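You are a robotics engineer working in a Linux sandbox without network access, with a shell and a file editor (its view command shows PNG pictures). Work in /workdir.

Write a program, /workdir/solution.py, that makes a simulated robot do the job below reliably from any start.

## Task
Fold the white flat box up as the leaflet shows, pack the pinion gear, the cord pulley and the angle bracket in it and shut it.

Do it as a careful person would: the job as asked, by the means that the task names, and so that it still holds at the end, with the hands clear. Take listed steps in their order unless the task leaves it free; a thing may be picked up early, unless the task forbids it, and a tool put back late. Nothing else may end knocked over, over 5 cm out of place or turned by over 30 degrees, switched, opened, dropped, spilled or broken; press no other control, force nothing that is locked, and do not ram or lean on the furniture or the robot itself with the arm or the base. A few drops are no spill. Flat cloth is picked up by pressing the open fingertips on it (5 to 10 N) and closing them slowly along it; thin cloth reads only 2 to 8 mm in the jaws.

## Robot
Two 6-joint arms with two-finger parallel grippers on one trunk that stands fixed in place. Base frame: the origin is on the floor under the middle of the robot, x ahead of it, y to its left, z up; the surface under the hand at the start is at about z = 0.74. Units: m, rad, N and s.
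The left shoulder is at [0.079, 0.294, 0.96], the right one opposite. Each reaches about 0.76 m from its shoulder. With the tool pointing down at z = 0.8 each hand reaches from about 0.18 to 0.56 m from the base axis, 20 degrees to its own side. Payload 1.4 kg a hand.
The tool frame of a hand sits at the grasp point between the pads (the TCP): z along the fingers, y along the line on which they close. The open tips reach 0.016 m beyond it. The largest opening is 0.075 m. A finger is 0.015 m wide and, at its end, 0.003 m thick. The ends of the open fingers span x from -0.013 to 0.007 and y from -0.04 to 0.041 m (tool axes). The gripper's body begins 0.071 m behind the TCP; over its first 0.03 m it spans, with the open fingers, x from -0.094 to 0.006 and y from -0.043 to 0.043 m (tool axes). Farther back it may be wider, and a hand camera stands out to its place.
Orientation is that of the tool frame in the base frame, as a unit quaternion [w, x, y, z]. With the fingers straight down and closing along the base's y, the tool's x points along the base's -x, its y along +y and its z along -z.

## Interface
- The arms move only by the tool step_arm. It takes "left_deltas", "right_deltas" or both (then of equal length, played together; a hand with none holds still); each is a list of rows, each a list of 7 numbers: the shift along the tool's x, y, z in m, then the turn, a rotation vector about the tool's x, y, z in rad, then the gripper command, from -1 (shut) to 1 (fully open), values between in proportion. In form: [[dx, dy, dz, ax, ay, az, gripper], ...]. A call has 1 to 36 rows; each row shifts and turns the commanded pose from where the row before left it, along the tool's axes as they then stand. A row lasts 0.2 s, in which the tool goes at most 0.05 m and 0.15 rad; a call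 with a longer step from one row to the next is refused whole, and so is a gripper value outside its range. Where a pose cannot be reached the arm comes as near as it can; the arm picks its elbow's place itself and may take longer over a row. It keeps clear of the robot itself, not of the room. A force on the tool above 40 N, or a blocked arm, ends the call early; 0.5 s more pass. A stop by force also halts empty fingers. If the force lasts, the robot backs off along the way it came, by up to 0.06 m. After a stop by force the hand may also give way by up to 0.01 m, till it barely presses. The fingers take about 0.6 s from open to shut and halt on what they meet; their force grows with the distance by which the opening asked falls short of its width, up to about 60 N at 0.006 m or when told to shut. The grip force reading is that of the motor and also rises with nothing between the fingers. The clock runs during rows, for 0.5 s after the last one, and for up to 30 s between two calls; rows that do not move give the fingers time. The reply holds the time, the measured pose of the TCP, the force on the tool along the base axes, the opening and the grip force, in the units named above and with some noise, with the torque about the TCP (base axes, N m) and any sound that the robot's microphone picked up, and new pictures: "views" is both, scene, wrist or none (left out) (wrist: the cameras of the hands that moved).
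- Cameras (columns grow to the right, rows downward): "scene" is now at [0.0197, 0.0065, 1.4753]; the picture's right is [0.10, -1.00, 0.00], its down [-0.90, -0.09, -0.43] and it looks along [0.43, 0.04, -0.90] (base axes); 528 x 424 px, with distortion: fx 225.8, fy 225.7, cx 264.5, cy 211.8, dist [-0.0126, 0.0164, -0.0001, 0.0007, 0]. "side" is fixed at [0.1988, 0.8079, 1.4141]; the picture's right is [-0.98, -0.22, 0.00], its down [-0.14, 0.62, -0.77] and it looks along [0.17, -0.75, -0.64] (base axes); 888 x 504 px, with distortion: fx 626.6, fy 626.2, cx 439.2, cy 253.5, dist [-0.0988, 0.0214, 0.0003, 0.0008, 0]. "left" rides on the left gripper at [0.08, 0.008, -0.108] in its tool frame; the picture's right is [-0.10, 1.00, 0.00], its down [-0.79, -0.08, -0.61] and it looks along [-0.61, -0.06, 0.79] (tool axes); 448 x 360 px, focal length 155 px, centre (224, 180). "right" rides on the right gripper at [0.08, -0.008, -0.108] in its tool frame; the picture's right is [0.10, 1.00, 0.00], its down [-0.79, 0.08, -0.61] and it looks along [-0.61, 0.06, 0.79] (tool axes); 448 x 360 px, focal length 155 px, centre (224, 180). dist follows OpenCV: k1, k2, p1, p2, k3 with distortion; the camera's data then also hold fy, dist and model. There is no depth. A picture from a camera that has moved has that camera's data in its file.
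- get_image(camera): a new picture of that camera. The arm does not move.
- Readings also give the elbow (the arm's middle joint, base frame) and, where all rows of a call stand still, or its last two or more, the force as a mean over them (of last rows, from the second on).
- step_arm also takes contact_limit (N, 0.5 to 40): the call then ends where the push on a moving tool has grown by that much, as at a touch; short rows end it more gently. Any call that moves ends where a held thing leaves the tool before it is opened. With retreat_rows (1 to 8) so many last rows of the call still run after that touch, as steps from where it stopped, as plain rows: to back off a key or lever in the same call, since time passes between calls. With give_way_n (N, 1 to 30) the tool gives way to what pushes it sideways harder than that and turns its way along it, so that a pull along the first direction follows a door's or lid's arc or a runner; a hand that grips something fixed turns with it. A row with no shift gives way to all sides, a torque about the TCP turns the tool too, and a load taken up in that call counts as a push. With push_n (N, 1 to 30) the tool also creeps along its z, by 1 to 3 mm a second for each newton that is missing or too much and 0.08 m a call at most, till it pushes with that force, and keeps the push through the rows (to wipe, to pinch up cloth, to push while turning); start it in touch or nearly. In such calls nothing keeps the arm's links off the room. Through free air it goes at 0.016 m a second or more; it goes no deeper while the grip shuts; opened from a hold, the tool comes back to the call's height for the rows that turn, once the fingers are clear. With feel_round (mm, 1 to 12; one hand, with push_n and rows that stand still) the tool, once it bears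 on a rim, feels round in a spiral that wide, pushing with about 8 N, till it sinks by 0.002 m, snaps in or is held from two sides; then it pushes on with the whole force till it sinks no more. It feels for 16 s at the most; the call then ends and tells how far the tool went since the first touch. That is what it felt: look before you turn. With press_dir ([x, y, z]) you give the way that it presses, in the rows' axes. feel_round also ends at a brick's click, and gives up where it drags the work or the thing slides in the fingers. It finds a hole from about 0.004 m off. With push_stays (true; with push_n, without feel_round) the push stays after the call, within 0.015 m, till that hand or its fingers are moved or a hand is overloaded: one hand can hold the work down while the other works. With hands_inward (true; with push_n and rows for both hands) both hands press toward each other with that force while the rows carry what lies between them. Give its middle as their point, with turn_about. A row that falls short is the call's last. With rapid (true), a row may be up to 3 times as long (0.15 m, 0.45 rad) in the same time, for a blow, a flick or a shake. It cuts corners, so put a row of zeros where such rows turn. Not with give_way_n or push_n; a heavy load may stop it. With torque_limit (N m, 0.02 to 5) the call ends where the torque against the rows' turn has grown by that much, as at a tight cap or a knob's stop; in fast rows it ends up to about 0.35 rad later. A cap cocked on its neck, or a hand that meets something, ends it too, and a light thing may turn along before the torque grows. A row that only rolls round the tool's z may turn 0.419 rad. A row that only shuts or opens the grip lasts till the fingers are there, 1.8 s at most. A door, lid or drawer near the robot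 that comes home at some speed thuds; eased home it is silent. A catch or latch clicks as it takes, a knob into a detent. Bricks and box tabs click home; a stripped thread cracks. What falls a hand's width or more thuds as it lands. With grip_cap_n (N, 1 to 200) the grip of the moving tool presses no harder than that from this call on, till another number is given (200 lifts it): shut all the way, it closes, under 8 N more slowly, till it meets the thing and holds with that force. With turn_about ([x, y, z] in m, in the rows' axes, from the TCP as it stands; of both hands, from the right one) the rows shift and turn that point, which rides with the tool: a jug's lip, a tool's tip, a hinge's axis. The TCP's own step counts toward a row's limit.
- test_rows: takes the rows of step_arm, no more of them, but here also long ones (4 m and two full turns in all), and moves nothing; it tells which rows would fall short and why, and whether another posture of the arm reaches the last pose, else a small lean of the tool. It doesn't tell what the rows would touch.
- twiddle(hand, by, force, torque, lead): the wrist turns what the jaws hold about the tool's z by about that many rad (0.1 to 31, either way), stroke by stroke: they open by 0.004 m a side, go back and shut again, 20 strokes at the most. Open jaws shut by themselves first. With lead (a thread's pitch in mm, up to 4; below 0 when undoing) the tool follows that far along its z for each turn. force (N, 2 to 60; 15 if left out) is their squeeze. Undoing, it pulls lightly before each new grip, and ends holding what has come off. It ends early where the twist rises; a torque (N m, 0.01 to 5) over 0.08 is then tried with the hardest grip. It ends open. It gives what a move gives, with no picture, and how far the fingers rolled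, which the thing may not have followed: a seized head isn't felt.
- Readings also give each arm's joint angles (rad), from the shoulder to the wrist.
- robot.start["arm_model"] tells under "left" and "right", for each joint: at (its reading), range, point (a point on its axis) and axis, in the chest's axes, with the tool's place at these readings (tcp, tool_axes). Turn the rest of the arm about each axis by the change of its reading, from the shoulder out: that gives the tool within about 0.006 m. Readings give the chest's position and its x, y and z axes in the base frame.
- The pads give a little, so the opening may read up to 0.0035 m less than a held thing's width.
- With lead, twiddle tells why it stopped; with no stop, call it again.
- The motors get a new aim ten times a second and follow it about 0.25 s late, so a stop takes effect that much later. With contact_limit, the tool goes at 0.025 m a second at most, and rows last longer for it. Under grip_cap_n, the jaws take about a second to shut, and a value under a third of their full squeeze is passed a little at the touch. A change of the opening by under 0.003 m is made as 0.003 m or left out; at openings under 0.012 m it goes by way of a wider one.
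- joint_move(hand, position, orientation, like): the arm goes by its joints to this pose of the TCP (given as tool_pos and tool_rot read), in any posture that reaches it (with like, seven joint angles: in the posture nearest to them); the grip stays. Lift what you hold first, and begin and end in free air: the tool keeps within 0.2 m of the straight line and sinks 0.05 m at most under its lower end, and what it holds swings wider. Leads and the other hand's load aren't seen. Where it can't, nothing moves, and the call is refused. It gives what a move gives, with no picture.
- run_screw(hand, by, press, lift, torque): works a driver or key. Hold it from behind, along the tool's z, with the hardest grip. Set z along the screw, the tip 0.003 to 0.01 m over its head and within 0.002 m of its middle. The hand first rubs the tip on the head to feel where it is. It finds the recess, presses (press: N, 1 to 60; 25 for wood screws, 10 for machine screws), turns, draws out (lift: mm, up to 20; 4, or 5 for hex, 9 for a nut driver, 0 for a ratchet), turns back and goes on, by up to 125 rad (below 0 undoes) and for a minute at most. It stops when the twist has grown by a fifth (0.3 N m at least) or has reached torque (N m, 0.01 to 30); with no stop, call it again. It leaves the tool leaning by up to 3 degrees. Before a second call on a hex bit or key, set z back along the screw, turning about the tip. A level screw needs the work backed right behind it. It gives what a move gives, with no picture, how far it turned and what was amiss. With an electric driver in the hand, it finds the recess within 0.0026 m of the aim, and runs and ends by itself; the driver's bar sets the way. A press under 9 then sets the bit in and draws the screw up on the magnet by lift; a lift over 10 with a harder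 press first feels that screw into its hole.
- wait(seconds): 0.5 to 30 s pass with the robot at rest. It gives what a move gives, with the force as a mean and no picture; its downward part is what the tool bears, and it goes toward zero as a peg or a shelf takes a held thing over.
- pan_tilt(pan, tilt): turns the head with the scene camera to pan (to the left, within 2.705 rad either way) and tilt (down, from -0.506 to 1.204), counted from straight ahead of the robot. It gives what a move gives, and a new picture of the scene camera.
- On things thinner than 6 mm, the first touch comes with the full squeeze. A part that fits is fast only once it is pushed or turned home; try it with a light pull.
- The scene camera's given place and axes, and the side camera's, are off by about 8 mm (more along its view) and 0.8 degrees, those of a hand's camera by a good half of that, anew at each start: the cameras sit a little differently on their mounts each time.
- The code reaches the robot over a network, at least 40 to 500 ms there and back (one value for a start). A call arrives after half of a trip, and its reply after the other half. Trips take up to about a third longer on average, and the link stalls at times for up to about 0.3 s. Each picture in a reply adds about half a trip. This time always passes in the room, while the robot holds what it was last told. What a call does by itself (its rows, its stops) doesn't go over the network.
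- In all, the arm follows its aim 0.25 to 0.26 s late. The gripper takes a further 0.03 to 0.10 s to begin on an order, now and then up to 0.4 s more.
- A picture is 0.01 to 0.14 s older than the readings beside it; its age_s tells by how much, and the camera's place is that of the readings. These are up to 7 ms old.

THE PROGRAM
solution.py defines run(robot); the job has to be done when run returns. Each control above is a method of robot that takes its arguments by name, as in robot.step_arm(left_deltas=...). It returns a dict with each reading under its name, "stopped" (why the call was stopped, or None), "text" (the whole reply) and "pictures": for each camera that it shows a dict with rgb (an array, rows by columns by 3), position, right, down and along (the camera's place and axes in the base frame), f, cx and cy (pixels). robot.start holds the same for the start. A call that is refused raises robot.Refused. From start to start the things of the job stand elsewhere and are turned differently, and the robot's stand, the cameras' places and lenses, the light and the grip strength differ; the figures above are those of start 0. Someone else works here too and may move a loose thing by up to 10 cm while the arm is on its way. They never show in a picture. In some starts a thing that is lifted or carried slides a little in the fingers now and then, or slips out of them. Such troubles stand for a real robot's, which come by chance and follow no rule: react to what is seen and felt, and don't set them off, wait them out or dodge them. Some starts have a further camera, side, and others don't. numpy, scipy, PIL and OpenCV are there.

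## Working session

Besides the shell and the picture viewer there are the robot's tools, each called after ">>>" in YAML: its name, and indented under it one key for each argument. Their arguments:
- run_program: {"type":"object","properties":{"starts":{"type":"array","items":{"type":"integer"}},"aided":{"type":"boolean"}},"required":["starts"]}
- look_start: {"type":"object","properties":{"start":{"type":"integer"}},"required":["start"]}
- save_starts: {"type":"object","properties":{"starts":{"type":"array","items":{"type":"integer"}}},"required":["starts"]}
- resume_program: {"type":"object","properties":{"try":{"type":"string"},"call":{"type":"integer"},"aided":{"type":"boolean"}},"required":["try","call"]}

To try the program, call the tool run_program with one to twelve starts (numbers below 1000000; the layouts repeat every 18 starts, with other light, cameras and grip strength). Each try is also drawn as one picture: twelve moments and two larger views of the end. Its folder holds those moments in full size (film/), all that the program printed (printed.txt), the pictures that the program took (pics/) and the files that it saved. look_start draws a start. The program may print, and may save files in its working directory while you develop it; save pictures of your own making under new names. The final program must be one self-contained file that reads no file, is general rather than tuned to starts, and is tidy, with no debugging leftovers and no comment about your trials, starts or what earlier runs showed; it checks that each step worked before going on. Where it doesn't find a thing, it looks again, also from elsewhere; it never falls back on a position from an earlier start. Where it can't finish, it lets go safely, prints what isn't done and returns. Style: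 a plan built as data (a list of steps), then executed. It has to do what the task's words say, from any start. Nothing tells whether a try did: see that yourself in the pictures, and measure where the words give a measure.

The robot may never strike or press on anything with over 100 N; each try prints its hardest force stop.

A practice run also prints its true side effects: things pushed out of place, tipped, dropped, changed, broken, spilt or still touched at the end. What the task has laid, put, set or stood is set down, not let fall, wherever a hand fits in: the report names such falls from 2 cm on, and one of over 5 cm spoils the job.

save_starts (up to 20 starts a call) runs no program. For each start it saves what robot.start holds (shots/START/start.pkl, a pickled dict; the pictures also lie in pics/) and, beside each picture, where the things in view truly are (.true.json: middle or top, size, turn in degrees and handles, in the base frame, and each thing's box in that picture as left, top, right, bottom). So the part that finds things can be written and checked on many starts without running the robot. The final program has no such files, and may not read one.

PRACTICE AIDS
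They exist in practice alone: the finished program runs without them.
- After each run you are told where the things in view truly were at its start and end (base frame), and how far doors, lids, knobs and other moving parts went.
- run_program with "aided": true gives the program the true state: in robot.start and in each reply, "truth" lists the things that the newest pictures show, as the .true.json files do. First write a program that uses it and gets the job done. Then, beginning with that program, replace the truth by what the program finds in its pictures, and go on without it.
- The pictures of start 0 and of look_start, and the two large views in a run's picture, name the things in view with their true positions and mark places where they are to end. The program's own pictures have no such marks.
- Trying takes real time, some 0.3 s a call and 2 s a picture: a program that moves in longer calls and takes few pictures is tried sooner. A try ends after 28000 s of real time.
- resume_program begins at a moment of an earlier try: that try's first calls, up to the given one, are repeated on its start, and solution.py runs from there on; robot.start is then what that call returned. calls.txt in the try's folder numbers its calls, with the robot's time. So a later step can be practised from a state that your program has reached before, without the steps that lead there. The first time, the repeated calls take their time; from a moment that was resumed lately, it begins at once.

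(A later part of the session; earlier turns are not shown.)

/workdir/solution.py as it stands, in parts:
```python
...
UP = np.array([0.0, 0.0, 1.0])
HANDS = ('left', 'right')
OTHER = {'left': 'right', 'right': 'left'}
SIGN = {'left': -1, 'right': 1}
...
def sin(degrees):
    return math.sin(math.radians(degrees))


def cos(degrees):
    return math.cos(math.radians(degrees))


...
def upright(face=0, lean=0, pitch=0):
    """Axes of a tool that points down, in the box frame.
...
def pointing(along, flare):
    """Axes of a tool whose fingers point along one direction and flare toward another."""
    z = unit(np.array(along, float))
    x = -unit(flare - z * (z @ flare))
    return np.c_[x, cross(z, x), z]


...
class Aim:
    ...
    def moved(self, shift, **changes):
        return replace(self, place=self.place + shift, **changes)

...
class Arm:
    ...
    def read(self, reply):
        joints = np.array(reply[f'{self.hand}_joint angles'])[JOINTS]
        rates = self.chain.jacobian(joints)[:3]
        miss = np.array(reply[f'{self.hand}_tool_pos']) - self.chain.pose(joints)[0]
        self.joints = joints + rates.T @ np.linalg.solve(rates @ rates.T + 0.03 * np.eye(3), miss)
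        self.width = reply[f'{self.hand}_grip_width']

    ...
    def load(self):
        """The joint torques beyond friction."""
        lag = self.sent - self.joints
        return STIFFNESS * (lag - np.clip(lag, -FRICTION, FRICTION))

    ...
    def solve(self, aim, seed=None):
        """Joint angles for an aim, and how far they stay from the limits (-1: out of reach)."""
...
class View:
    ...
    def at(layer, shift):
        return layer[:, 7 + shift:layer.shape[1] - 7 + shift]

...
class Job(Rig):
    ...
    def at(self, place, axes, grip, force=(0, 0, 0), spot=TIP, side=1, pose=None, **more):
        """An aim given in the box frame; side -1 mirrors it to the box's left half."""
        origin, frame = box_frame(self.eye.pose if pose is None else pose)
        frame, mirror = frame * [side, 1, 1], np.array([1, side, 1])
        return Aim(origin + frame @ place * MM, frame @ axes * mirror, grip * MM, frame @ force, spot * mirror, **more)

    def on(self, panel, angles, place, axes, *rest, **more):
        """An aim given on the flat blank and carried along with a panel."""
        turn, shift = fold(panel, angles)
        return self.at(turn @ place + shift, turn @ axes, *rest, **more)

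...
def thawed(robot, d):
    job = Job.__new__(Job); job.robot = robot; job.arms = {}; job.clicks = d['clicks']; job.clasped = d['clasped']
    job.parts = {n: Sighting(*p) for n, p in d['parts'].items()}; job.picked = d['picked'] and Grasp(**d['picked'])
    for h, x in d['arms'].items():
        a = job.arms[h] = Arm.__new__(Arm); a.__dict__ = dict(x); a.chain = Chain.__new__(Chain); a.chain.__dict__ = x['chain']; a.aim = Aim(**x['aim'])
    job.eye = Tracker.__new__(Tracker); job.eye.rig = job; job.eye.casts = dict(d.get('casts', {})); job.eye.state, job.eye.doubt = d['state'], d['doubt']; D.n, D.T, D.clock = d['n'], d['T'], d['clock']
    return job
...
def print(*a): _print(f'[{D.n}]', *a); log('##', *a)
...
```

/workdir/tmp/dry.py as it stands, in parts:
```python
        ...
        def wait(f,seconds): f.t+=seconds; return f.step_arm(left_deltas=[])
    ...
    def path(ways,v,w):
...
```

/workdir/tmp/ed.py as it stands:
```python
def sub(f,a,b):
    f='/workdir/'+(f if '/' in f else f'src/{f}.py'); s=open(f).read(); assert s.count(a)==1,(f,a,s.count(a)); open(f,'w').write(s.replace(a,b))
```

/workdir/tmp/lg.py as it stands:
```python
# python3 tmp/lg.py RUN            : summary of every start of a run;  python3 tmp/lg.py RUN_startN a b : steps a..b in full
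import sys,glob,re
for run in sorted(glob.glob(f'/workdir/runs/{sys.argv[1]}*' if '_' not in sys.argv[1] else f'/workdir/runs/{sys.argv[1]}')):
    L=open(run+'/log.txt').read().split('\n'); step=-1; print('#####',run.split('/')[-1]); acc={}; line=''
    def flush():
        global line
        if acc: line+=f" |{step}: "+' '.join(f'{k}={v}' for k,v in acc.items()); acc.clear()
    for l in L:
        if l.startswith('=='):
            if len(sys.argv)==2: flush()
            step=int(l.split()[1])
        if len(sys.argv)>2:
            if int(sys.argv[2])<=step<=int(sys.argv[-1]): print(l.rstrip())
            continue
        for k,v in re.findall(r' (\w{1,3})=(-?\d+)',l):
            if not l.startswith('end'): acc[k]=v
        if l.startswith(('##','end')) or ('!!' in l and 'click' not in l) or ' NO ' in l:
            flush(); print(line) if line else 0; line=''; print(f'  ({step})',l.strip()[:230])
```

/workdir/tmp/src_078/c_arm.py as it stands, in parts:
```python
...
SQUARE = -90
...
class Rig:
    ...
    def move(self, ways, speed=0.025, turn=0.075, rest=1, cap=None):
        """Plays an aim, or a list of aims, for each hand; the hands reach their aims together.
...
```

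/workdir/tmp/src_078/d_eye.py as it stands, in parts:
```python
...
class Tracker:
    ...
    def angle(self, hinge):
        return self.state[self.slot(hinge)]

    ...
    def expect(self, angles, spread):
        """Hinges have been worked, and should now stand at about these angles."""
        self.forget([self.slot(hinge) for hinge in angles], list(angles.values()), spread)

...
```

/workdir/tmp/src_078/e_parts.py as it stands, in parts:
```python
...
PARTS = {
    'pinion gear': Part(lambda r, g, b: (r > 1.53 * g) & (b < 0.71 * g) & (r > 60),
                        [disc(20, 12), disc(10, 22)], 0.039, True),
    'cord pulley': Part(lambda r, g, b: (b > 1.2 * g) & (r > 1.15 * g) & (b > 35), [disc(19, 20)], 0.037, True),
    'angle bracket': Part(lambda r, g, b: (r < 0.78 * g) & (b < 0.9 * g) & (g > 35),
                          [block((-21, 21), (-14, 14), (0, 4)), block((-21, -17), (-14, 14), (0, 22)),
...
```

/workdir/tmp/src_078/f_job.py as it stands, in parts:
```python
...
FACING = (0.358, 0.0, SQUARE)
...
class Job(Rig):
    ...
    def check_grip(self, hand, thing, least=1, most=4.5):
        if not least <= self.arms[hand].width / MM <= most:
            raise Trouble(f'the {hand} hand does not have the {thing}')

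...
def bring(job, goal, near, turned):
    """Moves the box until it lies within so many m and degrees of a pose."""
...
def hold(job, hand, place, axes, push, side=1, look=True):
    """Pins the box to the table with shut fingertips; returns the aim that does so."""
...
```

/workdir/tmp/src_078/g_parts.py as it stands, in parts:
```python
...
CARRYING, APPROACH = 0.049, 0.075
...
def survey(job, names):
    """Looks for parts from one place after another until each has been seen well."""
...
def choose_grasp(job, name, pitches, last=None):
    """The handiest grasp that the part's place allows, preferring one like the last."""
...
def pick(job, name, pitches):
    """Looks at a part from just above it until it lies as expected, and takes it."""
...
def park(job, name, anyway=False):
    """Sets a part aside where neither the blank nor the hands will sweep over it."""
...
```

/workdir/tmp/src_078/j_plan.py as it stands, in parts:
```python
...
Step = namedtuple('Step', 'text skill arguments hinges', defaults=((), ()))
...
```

```bash
cd /workdir; python3 tmp/lg.py 078_start68 7 9 | cut -c1-200 | head -50; for s in 59 69 70; do grep -B2 -A1 "limit at 40" runs/078_start$s/log.txt | cut -c1-150; done; sed -n '/^def stand_side/,/^def crease_top/p' src/h_tray.py
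```

```text
##### 078_start68
== 7 stand the right side up (call 70, 117 s)
 71 bite r[75 -36 36]w60.0
 72   see r ok 114/126 d[0 1 0] e[-8 0 1]
 73 bite r[76 -35 3]F[0 0 -22]w59.5
      dz r -0.5
 74 bite r[76 -36 3]F[0 0 -21]w47.4
 75 bite r[78 -36 3]F[0 1 -19]w36.3 rs=19
 76 bite r[75 -32 34]w58.3
 77   see r ok 79/85 d[2 -2 0] e[-7 -3 0] rs~19/3(19)
 78 stand_side r[135 -2 6]w27.4
 79 hold l[-19 -1 76]w0.0
 80   see l ok 95/112 d[-3 0 0] e[-10 -3 0]
 81 hold l[-19 -5 4]F[0 0 -22]w0.0
      dz l -0.9
 82   see r ok 77/78 d[2 1 0] e[-8 -2 0]
 83 stand_side l[-18 -5 4]F[2 0 -21]w0.0 r[64 -7 21]F[-4 1 -15]w27.0 rfe=-12 rs=140 rbe=-12
 85 stand_side l[-18 -6 4]F[1 0 -22]w0.0 r[94 -2 69]w27.4 rs=87
 86   see r ok 56/67 d[0 0 0] e[-8 -2 0] rs~85/1(87) rbe~-10/10(-12) rfe~-14/2(-12)
== 8 stand the left side up (call 87, 164 s)
 88 bite l[-75 -33 37]w61.3 box[364 1]-89
 89   see l ok 135/151 d[-3 4 -1] e[-9 -3 -1] rbe~-13/1(-12)
 90 bite l[-74 -32 3]F[0 1 -20]w60.9
      dz l -0.1
 91 bite l[-74 -33 3]F[0 0 -22]w49.6
 92 bite l[-77 -34 4]F[0 0 -20]w40.9 ls=45
 93 bite l[-74 -30 35]w57.8 ls=19
 94   see l ok 120/126 d[2 2 0] e[-7 0 0] ls~18/4(19)
 95 stand_side l[-133 -1 6]w28.1
 96 hold r[18 -1 76]w0.0
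 97   see r ok 63/91 d[-2 0 1] e[-10 0 0]
 98 hold r[19 -5 5]F[-1 0 -22]w0.0
      dz r -1.7
 99   see l ok 76/87 d[3 0 0] e[-7 -1 0]
100 stand_side l[-62 -5 21]F[4 1 -15]w27.6 r[18 -8 4]F[-2 0 -21]w0.0 lfe=-12 ls=140 lbe=-12
102 stand_side l[-93 -1 70]w28.1 r[18 -8 4]F[0 0 -22]w0.0 ls=86
103   see l ok 40/53 d[1 -1 0] e[-6 -1 0] ls~85/2(86) lbe~-10/10(-12) lfe~-12/2(-12)
== 9 turn the right ears in (call 104, 209 s)
105 hold l[-55 140 78]w0.0 box[362 -5]-89
106   see l ok 85/88 d[-5 -5 0] e[-9 -2 0] lbe~-12/1(-12)
107 hold l[-56 136 3]F[1 0 -12]w0.0
      dz l -0.3
108 fold_ear r[92 82 64]w30.3
109   see r ok 86/104 d[-1 6 -1] e[-10 5 -1]
110 fold_ear r[94 82 18]w30.3
111 fold_ear r[99 83 16]w1.9 rs=80 rbe=-15
112 fold_ear r[83 50 24]w2.2 box[358 -12]-85 t2 rbe=132 fw=2 bw=-9 l=7
114 fold_ear r[61 60 64]w22.1 box[354 -8]-87 rs=87 rbe=79 bw=-1 l=1
115   see r ok 116/122 d[-5 -6 3] e[-8 1 0] rbe~76/1(79)
## Could not turn the right ears in: the right back ear stands at 76 degrees
223 squeeze_front r[-6 -63 13]F[0 -1 -18]w22.0 iw=54
224 squeezed r[-5 -58 14]w15.5 rfe=89 rs=88 ls=88 iw=87 wt=79 lfe=89
   !! 225 ['stopped in row 5 (right hand): the force on the tool passed its limit at 40 N (the readings are from after the stop); the commanded pose i
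228 squeeze_front r[-6 -64 3]F[0 -1 -7]w22.7 iw=71 wt=87 fw=88
--
231 squeezed r[-7 -62 7]w8.6 iw=109
232 roll_front l[-10 124 50]w0.0 box[374 -17]-1
   !! 233 ['stopped in row 6 (right hand): the force on the tool passed its limit at 40 N (the readings are from after the stop); the commanded pose i
   !! 236 ['heard: click, click']
207 roll_front l[-8 127 49]w0.0 box[378 -14]-2
208 pry r[-6 -62 37]F[0 -3 -15]w12.0 box[380 -16]-1 wt=78 iw=103
   !! 209 ['stopped in row 4 (right hand): the force on the tool passed its limit at 40 N (the readings are from after the stop); the commanded pose i
212 pry r[-7 -63 39]F[0 -3 -12]w16.0 
183 roll_front l[-12 34 3]F[0 0 -22]w0.0 r[-7 -64 13]F[0 -1 -5]w24.5 iw=51
   !! 184 ['stopped in row 4 (right hand): the held thing left the tool; the commanded pose is now the measured one']
   !! 187 ['stopped in row 5 (right hand): the force on the tool passed its limit at 40 N (the readings are from after the stop); the commanded pose i
190 squeeze_front r[-6 -62 3]F[1 -1 -9]w21.1 box[367 -23]-4 ls=88 wt=86 iw=75 rfe=89 rs=88
def stand_side(job, hand):
    """Pushes a side well past upright with a fingertip and holds it there, so that it springs back upright."""
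    def arc(angle, push, gap=0, down=0):
        out, across = np.array([cos(angle), 0, sin(angle)]), np.array([-sin(angle), 0, cos(angle)])
        slope = max(angle, 38)
        place = [86.5 + gap, 0, HALF_CARD] + 37.5 * out - 1.5 * across - 9 * np.array([cos(slope), 0, sin(slope)])
        return job.at(place, upright(0, 90 - min(slope, 64)), 28, push * across - down * UP, finger(-14), SIGN[hand])

    side, other = f'{hand} side', OTHER[hand]
    if job.stands(side, 82):
        return
    bring(job, FACING, 0.03, 8)
    for _ in range(5):
        if not job.stands(side, 14):
            bite(job, hand)
    job.check(side, 14)
    first = job.eye.angle(side)
    job.move({hand: job.over(hand, arc(first, 0, 18), 0.04) + [arc(first, 0, 18)]})
    held = hold(job, other, (18, 0), upright(10, 38), 20, SIGN[other])
    job.look(hand)
    job.eye.expect({side: 86, f'{hand} back ear': -10, f'{hand} front ear': -10}, 10)
    way = [arc(first, 0, 2), arc(first + 8, 2.5), arc(max(first + 15, 42), 4.6)]
    way += [arc(angle, 5.5) for angle in (60, 78, 95, 112, 130) if angle > first + 15]
    way += [arc(141, 6), arc(143, 6, down=8)]
    job.move({hand: way, other: braced(held, way, 0.45)}, speed=0.012)
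    job.wait(12)
    way = [arc(135, 4), arc(115, 1), arc(90, 0), arc(76, 0)]
    job.move({hand: way + [way[-1].moved(0.04 * UP)], other: braced(held, way, 0.45)})
    job.look(hand)
    job.away()
    job.check(side, 78)


def fold_ear(job, hand, end):
    """Pinches an ear, rolls it well past square and lets it go at a right angle to its side."""
    def aim(angle, grip=0, side=80, u=104.5):
        angles = {'right side': side, f'right {end} ear': angle}
        return job.on(f'right {end} ear', angles, (u, toward * 86.5, 0), axes, grip, side=SIGN[hand])

    def astride(lead, height=0.0):
        """The open jaws round the ear, already turned ahead by lead where the wrist needs that."""
        angle, side = job.eye.angle(ear), job.eye.angle(f'{hand} side')
        return aim(angle, 30 + 0.3 * lead, side).moved(height * UP, axes=aim(angle + lead, 0, min(side, 79)).axes)

    ear, toward = f'{hand} {end} ear', 1 if end == 'back' else -1
    axes = pointing((-cos(12), toward * sin(12), 0), (0, toward, 0))
    lead = next((lead for lead in range(0, 60, 2) if job.arms[hand].solve(astride(lead, 0.046))[1] > 0.08), 60)
    job.move({hand: [job.rise(hand), astride(lead, 0.046).but(free=True)]})
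    job.look(hand)
    first = job.eye.angle(ear) + lead
    job.move({hand: astride(lead)})
    job.move({hand: [astride(lead).but(grip=0.012), aim(first, 0, min(job.eye.angle(f'{hand} side'), 79)), None]}, rest=2)
    job.check_grip(hand, ear)
    job.eye.expect({ear: 86}, 10)
    job.eye.expect({f'{hand} side': 87}, 5)
    way = job.arms[hand].reachable([aim(angle) for angle in (*np.linspace(first, 120, 5)[1:], *range(122, 152, 2))])
    job.move({hand: way[:4] + way[-1:]}, turn=0.135, rest=2)
    job.wait(10)
    job.move({hand: [aim(120), aim(103, 0, 86), aim(90, 0, 91), aim(90, 22, 91), None, aim(90, 22, 91, 150)]}, turn=0.13)
    job.look(hand, 0.005)
    job.check(ear, 77)


def fold_ears(job, hand):
    other = OTHER[hand]
    bring(job, FACING, 0.008, 3)
    hold(job, other, (55, 140), upright(10, 35, -12), 10, SIGN[other])
    for end in ('back', 'front'):
        if not job.stands(f'{hand} {end} ear', 80):
            fold_ear(job, hand, end)
    job.away()


# ---------------------------------------------------------------- rolling the front
#
# The box lies sideways, its front to the robot's right. The right hand works on the front,
# its fingers closing along v: the near one is outside the box, the far one toward the lid.

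def outward(angle):
    """The way that a front panel points when it is folded up by an angle."""
    return np.array([0, -cos(angle), sin(angle)])


def inward(angle):
    """The way that such a panel is pushed to fold it farther."""
    return np.array([0, sin(angle), cos(angle)])


def near_finger(job, place, lean, grip, force=(0, 0, 0)):
    return job.at(place, upright(-90, lean), grip, force, finger(-grip / 2))


def sweep(job, held, aim, stages, share):
    """Pushes a panel round its crease, learning stage by stage how stiff that is; returns the stiffness."""
    stiffness = 1
    for stage in stages:
        way = [aim(angle, stiffness * push) for angle, push in stage]
        job.move({'right': way, 'left': braced(held, way, share)}, speed=0.012)
        lag = (way[-1].place - job.arms['right'].true_place()) @ unit(way[-1].force)
        stiffness *= 1 + np.clip(150 * lag / stage[-1][1], -0.18, 0.18)
    return stiffness


def get_under_front(job):
    """Tips the box up by its left side and lowers the front's edge onto the right hand's near finger."""
    def low(v, height=4):
        return near_finger(job, (-48, v, height), 52, 42)

    def side(tilt, *more):
        return job.tipped(side_pinch(job, 'left', -25, *more), 244, -tilt)

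    job.move({'right': job.over('right', low(-156)) + [low(-156, 12)]})
    take_side(job, 'left', -25)
    job.move({'left': side(3.6), 'right': low(-156)})
    job.move({'right': low(-123)}, speed=0.015)
    job.move({'left': [side(1.8), side(1.8, 25), None, side(1.8, 25, 160)]})


def strip_pinch(job, wall, top, grip=0, push=0, v=-121):
    """The jaws astride the inner wall, for angles of the front wall and of the crease at its top."""
    return job.on('inner wall', {'front wall': wall, 'wall top': top}, (-48, v, 0),
                  pointing((0, 1, 0), (1, 0, 0)), grip, push * inward(wall))


def strip_angle(job):
    return job.eye.angle('wall top') + 0.8 * job.eye.angle('inner wall')


def crease_top(job):
```

```bash
cd /workdir && python3 tmp/lg.py 078_start68 9 9 | cut -c1-170 | sed -n 15,42p; for d in runs/078_start*; do echo $d $(python3 tmp/lg.py ${d#runs/} 9 10 | grep -E "fold_ear .*[rl]be=1[2-4][0-9]" | sed 's/ fold_ear//;s/^[0-9]* //;s/ bw=[-0-9]*//;s/ l=[-0-9]*//;s/ fw=[-0-9]*//' | tr '\n' '|') $(python3 tmp/lg.py ${d#runs/} 9 9 | grep -E "see r" | head -1 | grep -o "d\[[^]]*\]"); done
```

```text
116 withdraw r[64 63 108]w75.0
117 withdraw l[-74 138 38]w75.0 box[359 -1]-86
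120   see s ok 80/81 d[5 5 1] e[-7 -1 0] rbe~76/40(79) rfe~-1/3(-12)
121 take_side r[86 10 63]w31.6
122   see r ok 90/101 d[0 0 0] e[-7 0 0] rbe~1/2(79) rfe~-1/3(-12)
123 take_side r[87 9 20]w31.6
124 take_side r[87 9 18]w1.9 rs=92
125 carry r[86 12 20]w1.9 box[368 1]-90 t1
126 carry r[85 14 65]w25.0 rs=87
127   see r ok 91/103 d[3 1 0] e[-7 0 0] rbe~1/1(79) rfe~-1/3(-12)
128 hold l[-53 140 78]w0.0
129   see l ok 63/78 d[-1 -1 0] e[-8 0 0] rbe~1/1(79) rfe~-1/3(-12)
130 hold l[-55 136 4]F[1 0 -12]w0.0
      dz l -0.5
131 fold_ear r[88 84 65]w30.4
132   see r ok 79/93 d[1 -1 0] e[-8 -1 0] rbe~1/1(79) rfe~-1/3(-12)
133 fold_ear r[88 82 18]w30.4
134 fold_ear r[90 83 17]w0.0
## Could not turn the right ears in: the right hand does not have the right back ear
135 withdraw r[100 72 59]w74.8
136 withdraw l[-78 129 38]w75.0 box[373 9]-89
139   see s ok 80/83 d[5 9 1] e[-8 0 0] rbe~0/8(79) rfe~-2/3(-12)
140 take_side r[86 13 63]w31.9
141   see r ok 94/103 d[0 1 0] e[-8 1 0] rbe~0/2(79) rfe~-2/3(-12)
142 take_side r[87 12 18]w31.9
143 take_side r[88 11 16]w2.1 rs=91
144 carry r[96 4 19]w2.1 box[366 2]-90 t1
145 carry r[87 14 65]w25.0 rs=87
runs/078_start54 r[77 44 21]w2.0 rbe=140|l[-77 37 23]w2.0 ls=82 lbe=144| d[-1 -9 1]
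runs/078_start55 r[77 41 23]w2.2 rbe=145|l[-77 41 24]w2.2 ls=80 lbe=146| d[-1 -5 1]
runs/078_start56 r[74 42 23]w2.1 rs=80 rbe=142|l[-78 38 21]w1.9 lbe=142| d[-1 -6 0]
runs/078_start57 r[77 46 21]w2.2 rbe=138|l[-79 39 21]w2.2 lbe=148| d[0 4 0]
runs/078_start58 r[77 41 22]w2.0 rs=81 rbe=147|l[-78 38 22]w2.0 lbe=144| d[-2 -6 0]
runs/078_start59 r[73 43 24]w2.2 rs=80 rbe=142|l[-76 41 22]w2.2 lbe=146| d[0 -7 1]
runs/078_start61 r[75 43 22]w2.1 rbe=142|l[-74 44 21]w1.9 ls=80 lbe=141| d[-1 -4 1]
runs/078_start64 r[78 44 23]w2.2 rbe=140|l[-78 41 22]w2.0 lbe=145| d[0 -3 1]
runs/078_start68 r[83 50 24]w2.2 box[358 -12]-85 t2 rbe=132| d[-1 6 -1]
runs/078_start69 r[74 43 23]w2.1 rbe=143|l[-76 42 22]w2.1 ls=80 lbe=144| d[-2 -7 1]
runs/078_start70 r[77 48 24]w2.0 rs=81 rbe=138|l[-73 42 21]w2.0 lbe=142| d[0 -4 0]
runs/078_start71 r[78 45 23]w2.1 rs=82 rbe=140|l[-79 44 23]w2.1 lbe=144| d[0 6 0]
```

```bash
cd /workdir && for s in 54 57 71; do python3 tmp/lg.py 078_start$s 9 9 | cut -c1-120 | sed -n 3,12p; echo; done; cat > tmp/ear.py <<'EOF'
import sys, pickle, glob
src = open('solution.py').read(); G = {'__name__': 'x'}; exec(src, G); globals().update(G)
for s in (68, 54, 57, 58, 70):
    d = pickle.load(open(f'runs/078_start{s}/m09.state', 'rb')); job = thawed(None, d)
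    for hand in HANDS:
        axes = pointing((-cos(12), sin(12), 0), (0, 1, 0))
        def aim(angle): return job.on('right back ear', {'right side': 80, 'right back ear': angle}, (104.5, 86.5, 0), axes, 0, side=SIGN[hand])
        a = job.arms[hand]; q, m = a.solve(aim(-12)); out = [round(m, 2)]
        for ang in range(0, 152, 10):
            q, m = a.solve(aim(ang), q)
            if ang >= 130: out.append((ang, round(m, 2)))
        print(s, hand, np.round(job.eye.pose, 3).tolist(), out, np.degrees(q).round())
print(np.degrees(a.chain.limits).round().tolist())
EOF
python3 tmp/ear.py
```

```text
112 take_side r[86 11 59]w32.0 box[369 15]-94
113   see r ok 75/78 d[-1 -9 1] e[-11 2 1] lbe~-6/3(-7)
114 take_side r[85 10 17]w32.0
115 take_side r[85 10 16]w2.0 box[368 17]-93 rs=92
116 carry r[101 17 17]w2.0 box[370 1]-90
117 carry r[85 11 62]F[1 -2 6]w25.2 rs=87
118   see r ok 80/92 d[3 3 0] e[-9 2 0]
119 hold l[-53 140 78]w0.0
120   see l ok 79/82 d[-5 -2 -1] e[-15 0 0]
121 hold l[-55 138 4]F[1 0 -12]w0.0

105 hold l[-55 138 76]w0.0 box[358 -6]-87
106   see l ok 79/86 d[-5 -7 0] e[-5 -3 -1] lbe~-12/1(-13)
107 hold l[-56 137 4]F[1 0 -12]w0.0
      dz l -0.7
108 fold_ear r[92 86 66]w30.0
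109   see r ok 96/107 d[0 4 0] e[-5 1 -2]
110 fold_ear r[94 85 17]w30.0
111 fold_ear r[98 84 15]w1.9 rs=80 rbe=-13
112 fold_ear r[77 46 21]w2.2 rbe=138 bw=-5 l=4
114 fold_ear r[59 57 63]w22.1 rs=84 rbe=82 bw=-1 l=1

105 hold l[-55 138 75]w0.0 box[362 -4]-88
106   see l ok 82/90 d[-4 -6 0] e[-3 -4 -1] lbe~-14/1(-15)
107 hold l[-57 136 3]F[1 0 -12]w0.0
      dz l -0.2
108 fold_ear r[92 86 66]w30.0
109   see r ok 91/104 d[0 6 0] e[-3 1 -1]
110 fold_ear r[94 85 19]w30.0
111 fold_ear r[99 84 17]w2.1 rs=80 rbe=-14
112 fold_ear r[78 45 23]w2.1 rs=82 rbe=140 bw=-5 l=4
114 fold_ear r[60 62 64]w22.2 rs=86 rbe=83 bw=-2 l=1

[104] 68 left [0.358, -0.001, -88.957] [np.float64(1.06), (130, np.float64(0.32)), (140, np.float64(0.14)), (150, np.float64(-0.05))] [  31.   37.  103.   40.   70. -121.]
[104] 68 right [0.358, -0.001, -88.957] [np.float64(1.04), (130, np.float64(0.34)), (140, np.float64(0.15)), (150, np.float64(-0.03))] [  30.   38.  101.   41.   70. -120.]
[111] 54 left [0.359, 0.026, -93.451] [np.float64(1.07), (130, np.float64(0.19)), (140, np.float64(0.0)), (150, np.float64(-0.19))] [  27.   37.  102.   41.   70. -129.]
[111] 54 right [0.359, 0.026, -93.451] [np.float64(1.05), (130, np.float64(0.48)), (140, np.float64(0.3)), (150, np.float64(0.11))] [  32.   39.  100.   38.   68. -112.]
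[104] 57 left [0.359, -0.002, -88.406] [np.float64(1.02), (130, np.float64(0.41)), (140, np.float64(0.22)), (150, np.float64(0.03))] [  30.   38.  102.   42.   72. -116.]
[104] 57 right [0.359, -0.002, -88.406] [np.float64(1.04), (130, np.float64(0.24)), (140, np.float64(0.05)), (150, np.float64(-0.14))] [  31.   38.  101.   42.   70. -126.]
[98] 58 left [0.358, 0.012, -92.827] [np.float64(1.07), (130, np.float64(0.22)), (140, np.float64(0.04)), (150, np.float64(-0.15))] [  30.   38.  102.   40.   72. -127.]
[98] 58 right [0.358, 0.012, -92.827] [np.float64(1.03), (130, np.float64(0.47)), (140, np.float64(0.29)), (150, np.float64(0.1))] [  31.   38.  101.   40.   70. -112.]
[89] 70 left [0.356, 0.025, -85.727] [np.float64(1.14), (130, np.float64(0.35)), (140, np.float64(0.16)), (150, np.float64(-0.02))] [  30.   34.  109.   36.   71. -119.]
[89] 70 right [0.356, 0.025, -85.727] [np.float64(0.92), (130, np.float64(0.24)), (140, np.float64(0.05)), (150, np.float64(-0.13))] [  32.   42.   94.   48.   71. -126.]
[89] [[-148.0, 173.0], [-88.0, 118.0], [2.0, 175.0], [-88.0, 88.0], [2.0, 178.0], [-118.0, 118.0]]
```

```bash
cd /workdir && cat > tmp/ear.py <<'EOF'
import sys, pickle, glob
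src = open('solution.py').read(); G = {'__name__': 'x'}; exec(src, G); globals().update(G)
jobs = [thawed(None, pickle.load(open(f, 'rb'))) for f in sorted(glob.glob('runs/078_start*/m09.state'))]
for dy, dyaw in ((0, 0), (.01, -4), (.02, -4), (0, -8), (.02, -8), (-.02, 8)):
    out = {}
    for job in jobs:
      for hand in HANDS:
        pose = (0.358, dy * SIGN[hand], -90 + dyaw * SIGN[hand]); a = job.arms[hand]
        for end, toward in (('back', 1), ('front', -1)):
            axes = pointing((-cos(12), toward * sin(12), 0), (0, toward, 0))
            def aim(angle, side=80): return job.on(f'right {end} ear', {'right side': side, f'right {end} ear': angle}, (104.5, toward * 86.5, 0), axes, 0, side=SIGN[hand], pose=pose)
            lead = next((l for l in range(0, 60, 2) if a.solve(aim(-12, 87).moved(.046 * UP, axes=aim(-12 + l, 79).axes))[1] > .08), 60)
            q, m = a.solve(aim(-12 + lead)); top = 0
            for ang in [*range(-12 + lead, 120, 15), *range(120, 162, 2)]:
                q, m = a.solve(aim(ang), q)
                if m < .05: break
                top = ang
            out.setdefault(end + ' lead', []).append(lead); out.setdefault(end + ' top', []).append(top)
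        held = job.at((55, 140, 3), upright(10, 35, -12), 0, side=SIGN[OTHER[hand]], pose=pose); q, m = job.arms[OTHER[hand]].solve(held)
        out.setdefault('elbow', []).append(round(np.degrees(q[2]))); out.setdefault('m', []).append(round(m, 2))
    print(dy, dyaw, {k: (float(min(v)), float(max(v))) for k, v in out.items()})
EOF
python3 tmp/ear.py; for s in 59 64; do python3 tmp/lg.py 078_start$s $([ $s = 59 ] && echo 3 3 || echo 5 5) | cut -c1-130 | grep -v "dz \|gear\|bracket" | head -34; done
```

```text
[104] 0 0 {'back lead': (0.0, 0.0), 'back top': (140.0, 148.0), 'front lead': (36.0, 44.0), 'front top': (160.0, 160.0), 'elbow': (76.0, 77.0), 'm': (0.91, 1.0)}
[104] 0.01 -4 {'back lead': (0.0, 0.0), 'back top': (146.0, 152.0), 'front lead': (28.0, 36.0), 'front top': (160.0, 160.0), 'elbow': (69.0, 71.0), 'm': (0.89, 0.97)}
[104] 0.02 -4 {'back lead': (0.0, 0.0), 'back top': (148.0, 154.0), 'front lead': (28.0, 34.0), 'front top': (160.0, 160.0), 'elbow': (70.0, 72.0), 'm': (0.88, 0.97)}
[104] 0 -8 {'back lead': (0.0, 0.0), 'back top': (150.0, 156.0), 'front lead': (24.0, 32.0), 'front top': (160.0, 160.0), 'elbow': (60.0, 62.0), 'm': (0.83, 0.93)}
[104] 0.02 -8 {'back lead': (0.0, 0.0), 'back top': (152.0, 158.0), 'front lead': (22.0, 28.0), 'front top': (160.0, 160.0), 'elbow': (63.0, 65.0), 'm': (0.82, 0.93)}
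[104] -0.02 8 {'back lead': (0.0, 0.0), 'back top': (130.0, 136.0), 'front lead': (52.0, 60.0), 'front top': (160.0, 160.0), 'elbow': (87.0, 89.0), 'm': (0.96, 1.05)}
##### 078_start59
== 3 set the cord pulley aside (call 27, 40 s)
 29 pick r[166 -133 49]w59.0
      part pulley [196 -225 0] m0.95 [202 -224 76]
## Could not set the cord pulley aside: there is no way to take the cord pulley
 31 withdraw r[171 -123 96]F[1 1 5]w74.9
 32 withdraw l[-300 91 192]w67.3
 34   see s ok 73/74 d[0 0 0] e[-4 -2 -1]
      part pulley [198 -225 0] m0.81 [202 -224 76]
      part pulley [195 -228 0] m0.92 [202 -224 76]
 38 pick r[167 -133 52]w59.0
      part pulley [196 -225 0] m0.95 [202 -224 76]
## Could not set the cord pulley aside: there is no way to take the cord pulley
 40 withdraw r[171 -122 97]w74.9
 41 withdraw l[-299 92 192]w74.9
 43   see s ok 74/74 d[0 0 0] e[-4 -2 -1]
      part pulley [199 -225 0] m0.81 [202 -224 76]
      part pulley [194 -228 0] m0.92 [202 -224 76]
 47 pick r[167 -132 50]w59.0
      part pulley [196 -225 0] m0.95 [202 -224 76]
 49 pick r[140 -194 3]w59.0
 51 carry_over r[316 -119 36]w36.7 pulley[341 -356 785]
 52 set_down r[311 -126 1]F[0 -1 -6]w36.7 pulley[332 -354 750]
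 53 set_down r[314 -113 63]w48.6
      part pulley [324 -359 0] m0.96 [332 -354 77]
##### 078_start64
== 5 bring the box before the robot (call 36, 56 s)
 37 drag l[-35 116 62]w0.0 r[34 -21 61]w0.0
 38   see r ok 142/147 d[2 2 0] e[3 7 1]
 39 drag l[-37 122 3]F[1 0 -9]w0.0 r[32 -22 6]F[0 0 -11]w0.0
 40 drag l[-31 228 1]F[1 -1 -4]w0.0 r[-79 69 4]F[0 0 -3]w0.0 box[389 -63]-23
 42   see s ok 91/91 d[15 -23 20] e[0 5 1]
 43 drag l[-57 106 63]w0.0 r[57 -8 63]w0.0
 44   see r ok 124/127 d[1 0 0] e[1 5 1]
 45 drag l[-61 107 2]F[0 0 -10]w0.0 r[53 -12 4]F[0 0 -9]w0.0
 46 drag l[-12 141 2]F[0 0 -4]w0.0 r[-3 -20 4]F[-1 1 -3]w0.0 box[381 -48]-35
 48   see s ok 90/91 d[16 -21 28] e[-2 5 1]
 49 drag l[-69 91 59]w0.0 r[69 3 62]w0.0
 50   see r ok 115/118 d[0 0 0] e[-2 5 1]
 51 drag l[-73 92 2]F[0 0 -10]w0.0 r[65 1 4]F[0 0 -10]w0.0
 52 drag l[-25 129 3]F[0 0 -4]w0.0 r[18 -29 3]F[-1 1 -3]w0.0 box[375 -39]-47
 54   see s ok 89/90 d[13 -20 27] e[-2 5 1]
 55 drag l[-74 75 58]w0.0 r[73 16 60]w0.0
 56   see r ok 119/121 d[0 0 0] e[-2 5 1]
 57 drag l[-82 74 3]F[1 0 -11]w0.0 r[73 16 4]F[0 0 -10]w0.0
 58 drag l[-34 122 3]F[0 -1 -4]w0.0 r[34 -28 3]F[-1 0 -3]w0.0 box[366 -27]-64
 60   see s ok 86/87 d[5 -18 23] e[-3 6 1]
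 61 drag l[-78 62 59]w0.0 r[74 32 64]w0.0
 62   see r ok 113/115 d[0 1 0] e[-2 7 1]
 63 drag l[-82 62 3]F[0 0 -9]w0.0 r[76 28 3]F[0 0 -9]w0.0
 64 drag l[-60 100 2]F[0 -1 -4]w0.0 r[63 -6 3]F[0 0 -2]w0.0 box[365 -19]-76
 66   see s ok 86/87 d[4 -13 15] e[-3 6 1]
 67 drag l[-80 54 60]w0.0 r[78 43 62]w0.0
 68   see r ok 112/114 d[0 1 0] e[-3 8 1]
 69 drag l[-84 52 2]F[0 0 -9]w0.0 r[80 37 3]F[0 0 -10]w0.0
 70 drag l[-75 74 3]F[0 0 -4]w0.0 r[75 16 3]F[0 0 -3]w0.0 box[362 -13]-85
 72   see s ok 88/89 d[1 -6 6] e[-3 7 1]
 73 drag l[-78 53 60]w0.0 r[77 41 62]w0.0
 74   see r ok 111/113 d[0 1 0] e[-3 8 1]
```

```bash
cd /workdir
python3 tmp/lg.py 078_start54 13 14 | cut -c1-140 | tail -12;  python3 tmp/lg.py 077_start38 14 14 | cut -c1-140; grep -h "wt=" runs/078_start54/log.txt | tail -5 | cut -c1-150; sed -n '/^def pry/,$p' src/h_tray.py
```

```text
223 roll_front l[-11 126 52]w0.0
224 pry r[-5 -65 37]F[-1 -3 -15]w12.2 box[389 -8]-2 iw=103 wt=77
225 pry r[-5 -66 40]F[-1 -2 -15]w17.0 box[389 -10]-3
226 pry r[-4 -68 43]F[-1 -2 -14]w21.4 box[390 -12]-3
227 pry r[-8 -96 80]w71.7 box[386 2]-4 iw=101
228   see r ok 112/117 d[0 6 -1] e[-12 -1 1]
== 14 press the tabs into their slots (call 228, 567 s)
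229 seat_tabs r[-1 -58 81]w0.0
230   see r ok 96/100 d[-2 2 0] e[-14 2 1]
   !! 231 ['heard: click, click']
231 seat_tabs r[1 -59 92]w0.0 iw=93 wt=86
232   see r ok 99/100 d[1 0 0] e[-14 2 1]
##### 077_start38
== 14 press the tabs into their slots (call 235, 532 s)
236 seat_tabs r[-2 -59 76]w0.0
237   see r ok 97/99 d[-1 2 0] e[-12 -1 0]
238 seat_tabs r[0 -58 90]w0.0 iw=93 wt=86
239   see r ok 98/99 d[1 0 0] e[-11 -1 -1]
220 squeezed r[-5 -61 4]w8.5 iw=110 wt=70 fw=90
224 pry r[-5 -65 37]F[-1 -3 -15]w12.2 box[389 -8]-2 iw=103 wt=77
231 seat_tabs r[1 -59 92]w0.0 iw=93 wt=86
310 lower_lid r[-5 -64 29]F[1 4 1]w22.1 box[387 -23]-1 gear[337 -22 754] pulley[380 4 753] bracket[411 -31 754] wt=84 l=18
end 819 s box[386 -28]-1 gear[336 -26 754] pulley[378 0 753] bracket[410 -36 754] lfe=90 iw=95 ls=90 wt=84 fw=89 lbe=89 rfe=90 bw=86 rs=88 llw=90 l=97
def pry(job):
    """Rocks the squeezing jaws over the front's top, so that the far fingertip drags the tabs into their slots."""
    def width(lean):
        return (9.3 + depth * sin(lean)) / cos(lean)

    def aim(lean, grip, down=14):
        return job.at((u, v, z + depth), upright(-90, -lean), grip, -down * UP,
                      finger(-width(lean) / 2) - [0, 0, depth * MM], lever=0.05 * box_frame(job.eye.pose)[1][:, 1])

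    u, v, z = near_tip(job)
    depth, grip = np.clip(38 - z, 22, 32), 4
    for lean in (8, 16, 24):
        last, grip = grip, width(lean) - 4.5
        job.move({'right': [aim(lean, last), aim(lean, grip)]}, rest=2)
        if job.clicks >= 2:
            break
    clear = [near_finger(job, (u, v - out, z + up), 0, gap) for out, up, gap in ((8, 4, 44), (32, 6, 72), (32, 75, 72))]
    job.move({'right': [aim(lean, grip, 0), aim(lean, grip + 16, 0), None] + clear})


def seat_tabs(job):
    """Presses on top of the rolled front until both tabs have clicked into their slots."""
    def aim(u, height, push=0):
        return job.at((u, -59, height), upright(0), 0, -push * UP)

    roll_front(job)
    for u in (0, 47, -47):
        job.move({'right': job.over('right', aim(u, 41), 0.08)})
        job.look('right')
        job.move({'right': aim(u, 41, 22).landing() + [None, aim(u, 41), aim(u, 90)]})
        if job.clicks >= 2:
            break
    job.eye.expect({'front wall': 89, 'wall top': 88, 'inner wall': 91}, 1 if job.clicks >= 2 else 8)
    job.look('right')
    job.check('front wall', 84)
    job.away()
```

```bash
cd /workdir && cat > tmp/p79.py <<'EOF'
import sys; sys.path.insert(0, 'tmp')
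from ed import sub
sub('f_job', "    for _ in range(7):\n        pose = job.eye.pose", "    for _ in range(12):\n        pose = job.eye.pose")
sub('h_tray', '''    job.check_grip(hand, ear)
    job.eye.expect({ear: 86}, 10)
    job.eye.expect({f'{hand} side': 87}, 5)
''', '''    job.eye.expect({ear: job.eye.angle(ear)}, 40)
    job.eye.expect({f'{hand} side': 87}, 5)
    job.check_grip(hand, ear)
''')
sub('h_tray', '''    job.wait(10)
    job.move({hand: [aim(120), aim(103, 0, 86)''', '''    job.wait(10)
    job.check_grip(hand, ear)
    job.eye.expect({ear: 86}, 6)
    job.move({hand: [aim(120), aim(103, 0, 86)''')
sub('h_tray', '''    other = OTHER[hand]
    bring(job, FACING, 0.008, 3)
    hold(job, other, (55, 140)''', '''    """Folds a side's two ears, with the box turned so that the wrist can roll far enough."""
    other = OTHER[hand]
    bring(job, (FACING[0], 0.015 * SIGN[hand], SQUARE - 5 * SIGN[hand]), 0.008, 3)
    hold(job, other, (55, 140)''')
sub('j_plan', """fold_ears, ('right',), ('right back ear', 'right front ear')),""", """fold_ears, ('right',)),""")
sub('j_plan', """fold_ears, ('left',), ('left back ear', 'left front ear')),""", """fold_ears, ('left',)),""")
sub('j_plan', """    Step('set the pinion gear aside', park, ('pinion gear',)),
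    Step('set the cord pulley aside', park, ('cord pulley',)),
    Step('set the angle bracket aside', park, ('angle bracket',)),
""", """    Step('set the farthest part aside', park_farthest),
    Step('set the next part aside', park_farthest),
    Step('set the last part aside', park_farthest),
""")
sub('g_parts', '''def park(job, name, anyway=False):
    """Sets a part aside where neither the blank nor the hands will sweep over it."""
    if name not in job.parts:
        survey(job, [name])
    if 0.29 < job.parts[name].x < 0.48 and abs(job.parts[name].y) > 0.32 and not anyway:
        return
    grasp = pick(job, name, (0, 12, -12, 24, -24, 33, -33))
''', '''def park(job, name):
    """Sets a part aside where neither the blank nor the hands will sweep over it."""
    grasp = pick(job, name, PITCHES)
''')
sub('g_parts', '''def packed_spot(job, name, grasp):''', '''def park_farthest(job):
    """Parks the farthest part that is still in the way: the hand has to lean out over the near ones."""
    if len(job.parts) < len(PARTS):
        survey(job, PARTS)
    names = [name for name, seen in job.parts.items() if not (0.29 < seen.x < 0.48 and abs(seen.y) > 0.32)]
    if names:
        name = max(names, key=lambda name: job.parts[name].x)
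        if not choose_grasp(job, name, PITCHES):
            name = min(set(PARTS) - {name}, key=lambda other: math.dist(job.parts[other][:2], job.parts[name][:2]))
        park(job, name)


def packed_spot(job, name, grasp):''')
sub('g_parts', "        park(job, name, anyway=True)", "        park(job, name)")
sub('g_parts', "CARRYING, APPROACH = 0.049, 0.075\n", "CARRYING, APPROACH = 0.049, 0.075\nPITCHES = (0, 12, -12, 24, -24, 33, -33)\n")
EOF
python3 tmp/p79.py; grep -n "park" tmp/dry.py | head; python3 tmp/dry.py 5 2>&1 | tail -42 | cut -c1-110 | head -30
```

```text
find the flat box 2s 1 calls 1 pics
learn the arms' errors 24s 8 calls 8 pics
   pinion gear: left face -15 pitch 0 w39 -> 0.320 0.360 face 0
set the farthest part aside 37s 14 calls 13 pics
   angle bracket: right face 76 pitch 0 w28 -> 0.320 -0.360 face 0
set the next part aside 54s 21 calls 15 pics
   cord pulley: right face 0 pitch 12 w37 -> 0.420 -0.360 face 0
set the last part aside 68s 27 calls 17 pics
bring the box before the robot 80s 31 calls 19 pics
refine the arms' errors 101s 38 calls 26 pics
   near box right 6 stand_side:1596
stand the right side up 145s 50 calls 31 pics
   near box left 6 stand_side:1596
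stand the left side up 190s 62 calls 36 pics
turn the right ears in 260s 82 calls 43 pics
turn the left ears in 331s 102 calls 50 pics
crease the front wall's top 385s 123 calls 55 pics
crease the front wall's foot 400s 129 calls 58 pics
   near box right 11 stand_front:1777
roll the front over the ears 430s 142 calls 60 pics
press the tabs into their slots 443s 145 calls 62 pics
   pinion gear: left face 0 pitch 0 w39 -> 0.318 -0.024 face 0
pack the pinion gear 457s 151 calls 65 pics
   cord pulley: right face 0 pitch 0 w37 -> 0.356 0.008 face 0
pack the cord pulley 475s 158 calls 68 pics
   angle bracket: right face 0 pitch 0 w28 -> 0.400 -0.030 face 0
pack the angle bracket 490s 164 calls 71 pics
see that all parts are in the box 493s 165 calls 74 pics
raise the back 520s 175 calls 77 pics
fold the lid's right wing in 546s 182 calls 79 pics
```

```bash
cd /workdir && grep -n "true.json\|LAY\|layout\|def \|parts" tmp/dry.py | cut -c1-190 | head -30; nproc
```

```text
5:def dry(s,last=None,quiet=False):
6:    T={t['name']:t for p in glob.glob(f'/workdir/shots/{s}/pics/*.true.json') for t in json.load(open(p))['things']}
10:        def __init__(f): f.start=pickle.load(open(f'/workdir/shots/{s}/start.pkl','rb')); f.t=0; f.n=0; f.pics=0
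11:        def step_arm(f,**k):
18:        def wait(f,seconds): f.t+=seconds; return f.step_arm(left_deltas=[])
19:    def where():
24:    def view(n): fk.pics+=1; return None,None
25:    def follow(*a,**k):
29:    def locate(*a):
33:    def grip(h,n,least=1,most=4.5):
37:    def put(j,g,floor=0.):
41:    def path(ways,v,w):
62:        def again(j): let_go(j); eye.expect({'back wall':51,'lid':50},2)
2
```

```bash
cd /workdir && sed -n 1,36p tmp/dry.py | cut -c1-220
```

```text
# kinematic stand-in for the robot: checks reach and clearances and catches typos before a real try
import sys; sys.path.insert(0,'/workdir/tmp'); import geo
import json,glob,pickle,numpy as np,os
exec(''.join(open(f).read() for f in sorted(glob.glob('/workdir/src/[a-j]_*.py'))))
def dry(s,last=None,quiet=False):
    T={t['name']:t for p in glob.glob(f'/workdir/shots/{s}/pics/*.true.json') for t in json.load(open(p))['things']}
    P={n:[*T[n]['centre'][:2],T[n]['yaw']] for n in PARTS}
    class Fake:
        class Refused(Exception): pass
        def __init__(f): f.start=pickle.load(open(f'/workdir/shots/{s}/start.pkl','rb')); f.t=0; f.n=0; f.pics=0
        def step_arm(f,**k):
            r=dict(f.start,text='heard: click, click',stopped=None); f.t+=.7+.2*max(len(k.get(h+'_deltas',[])) for h in HANDS); f.n+=1
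            for h,a in job.arms.items():
                for row in k.get(h+'_deltas',[]): assert norm(row[:3])<=.05 and norm(row[3:6])<=.15,row
                if norm(a.command[0]-a.chain.pose(a.sent)[0])>.002: print('   command lags',h,where())
                r[h+'_joint angles']=np.insert(a.wanted,2,0); r[h+'_tool_pos']=a.chain.pose(a.wanted)[0]; r[h+'_grip_width']=job.picked.width if job.picked and job.picked.hand==h else a.aim.grip
            return r
        def wait(f,seconds): f.t+=seconds; return f.step_arm(left_deltas=[])
    def where():
        f=sys._getframe(1)
        while f.f_code.co_name in ('path','move','work','play','call','step_arm','<dictcomp>','away','both','swing'): f=f.f_back
        return f'{f.f_code.co_name}:{f.f_lineno}'
    fk=Fake(); job=Job(fk); eye=job.eye
    def view(n): fk.pics+=1; return None,None
    def follow(*a,**k):
        for h in HINGES: eye.expect({h:eye.angle(h)},1)
        if eye.angle('lid')==69 and 0: pass
        return True
    def locate(*a):
        if len(a)>6: eye.expect(SHUT,1); return True
        b=T['white flat box']; eye.expect_at([*b['centre'][:2],b['yaw']]); return True
    eye.view=view; eye.follow=follow; eye.locate=locate; eye.sight_fingertips=eye.feel=lambda *a:None
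    def grip(h,n,least=1,most=4.5):
        if n in PARTS and not job.picked: job.arms[h].width=sys._getframe(1).f_locals['grasp'].width; job.last=(n,sys._getframe(1).f_locals['grasp'])
    job.check_grip=grip
    G=globals(); G['find_part']=lambda n,v:Sighting(*P[n],.95)
```

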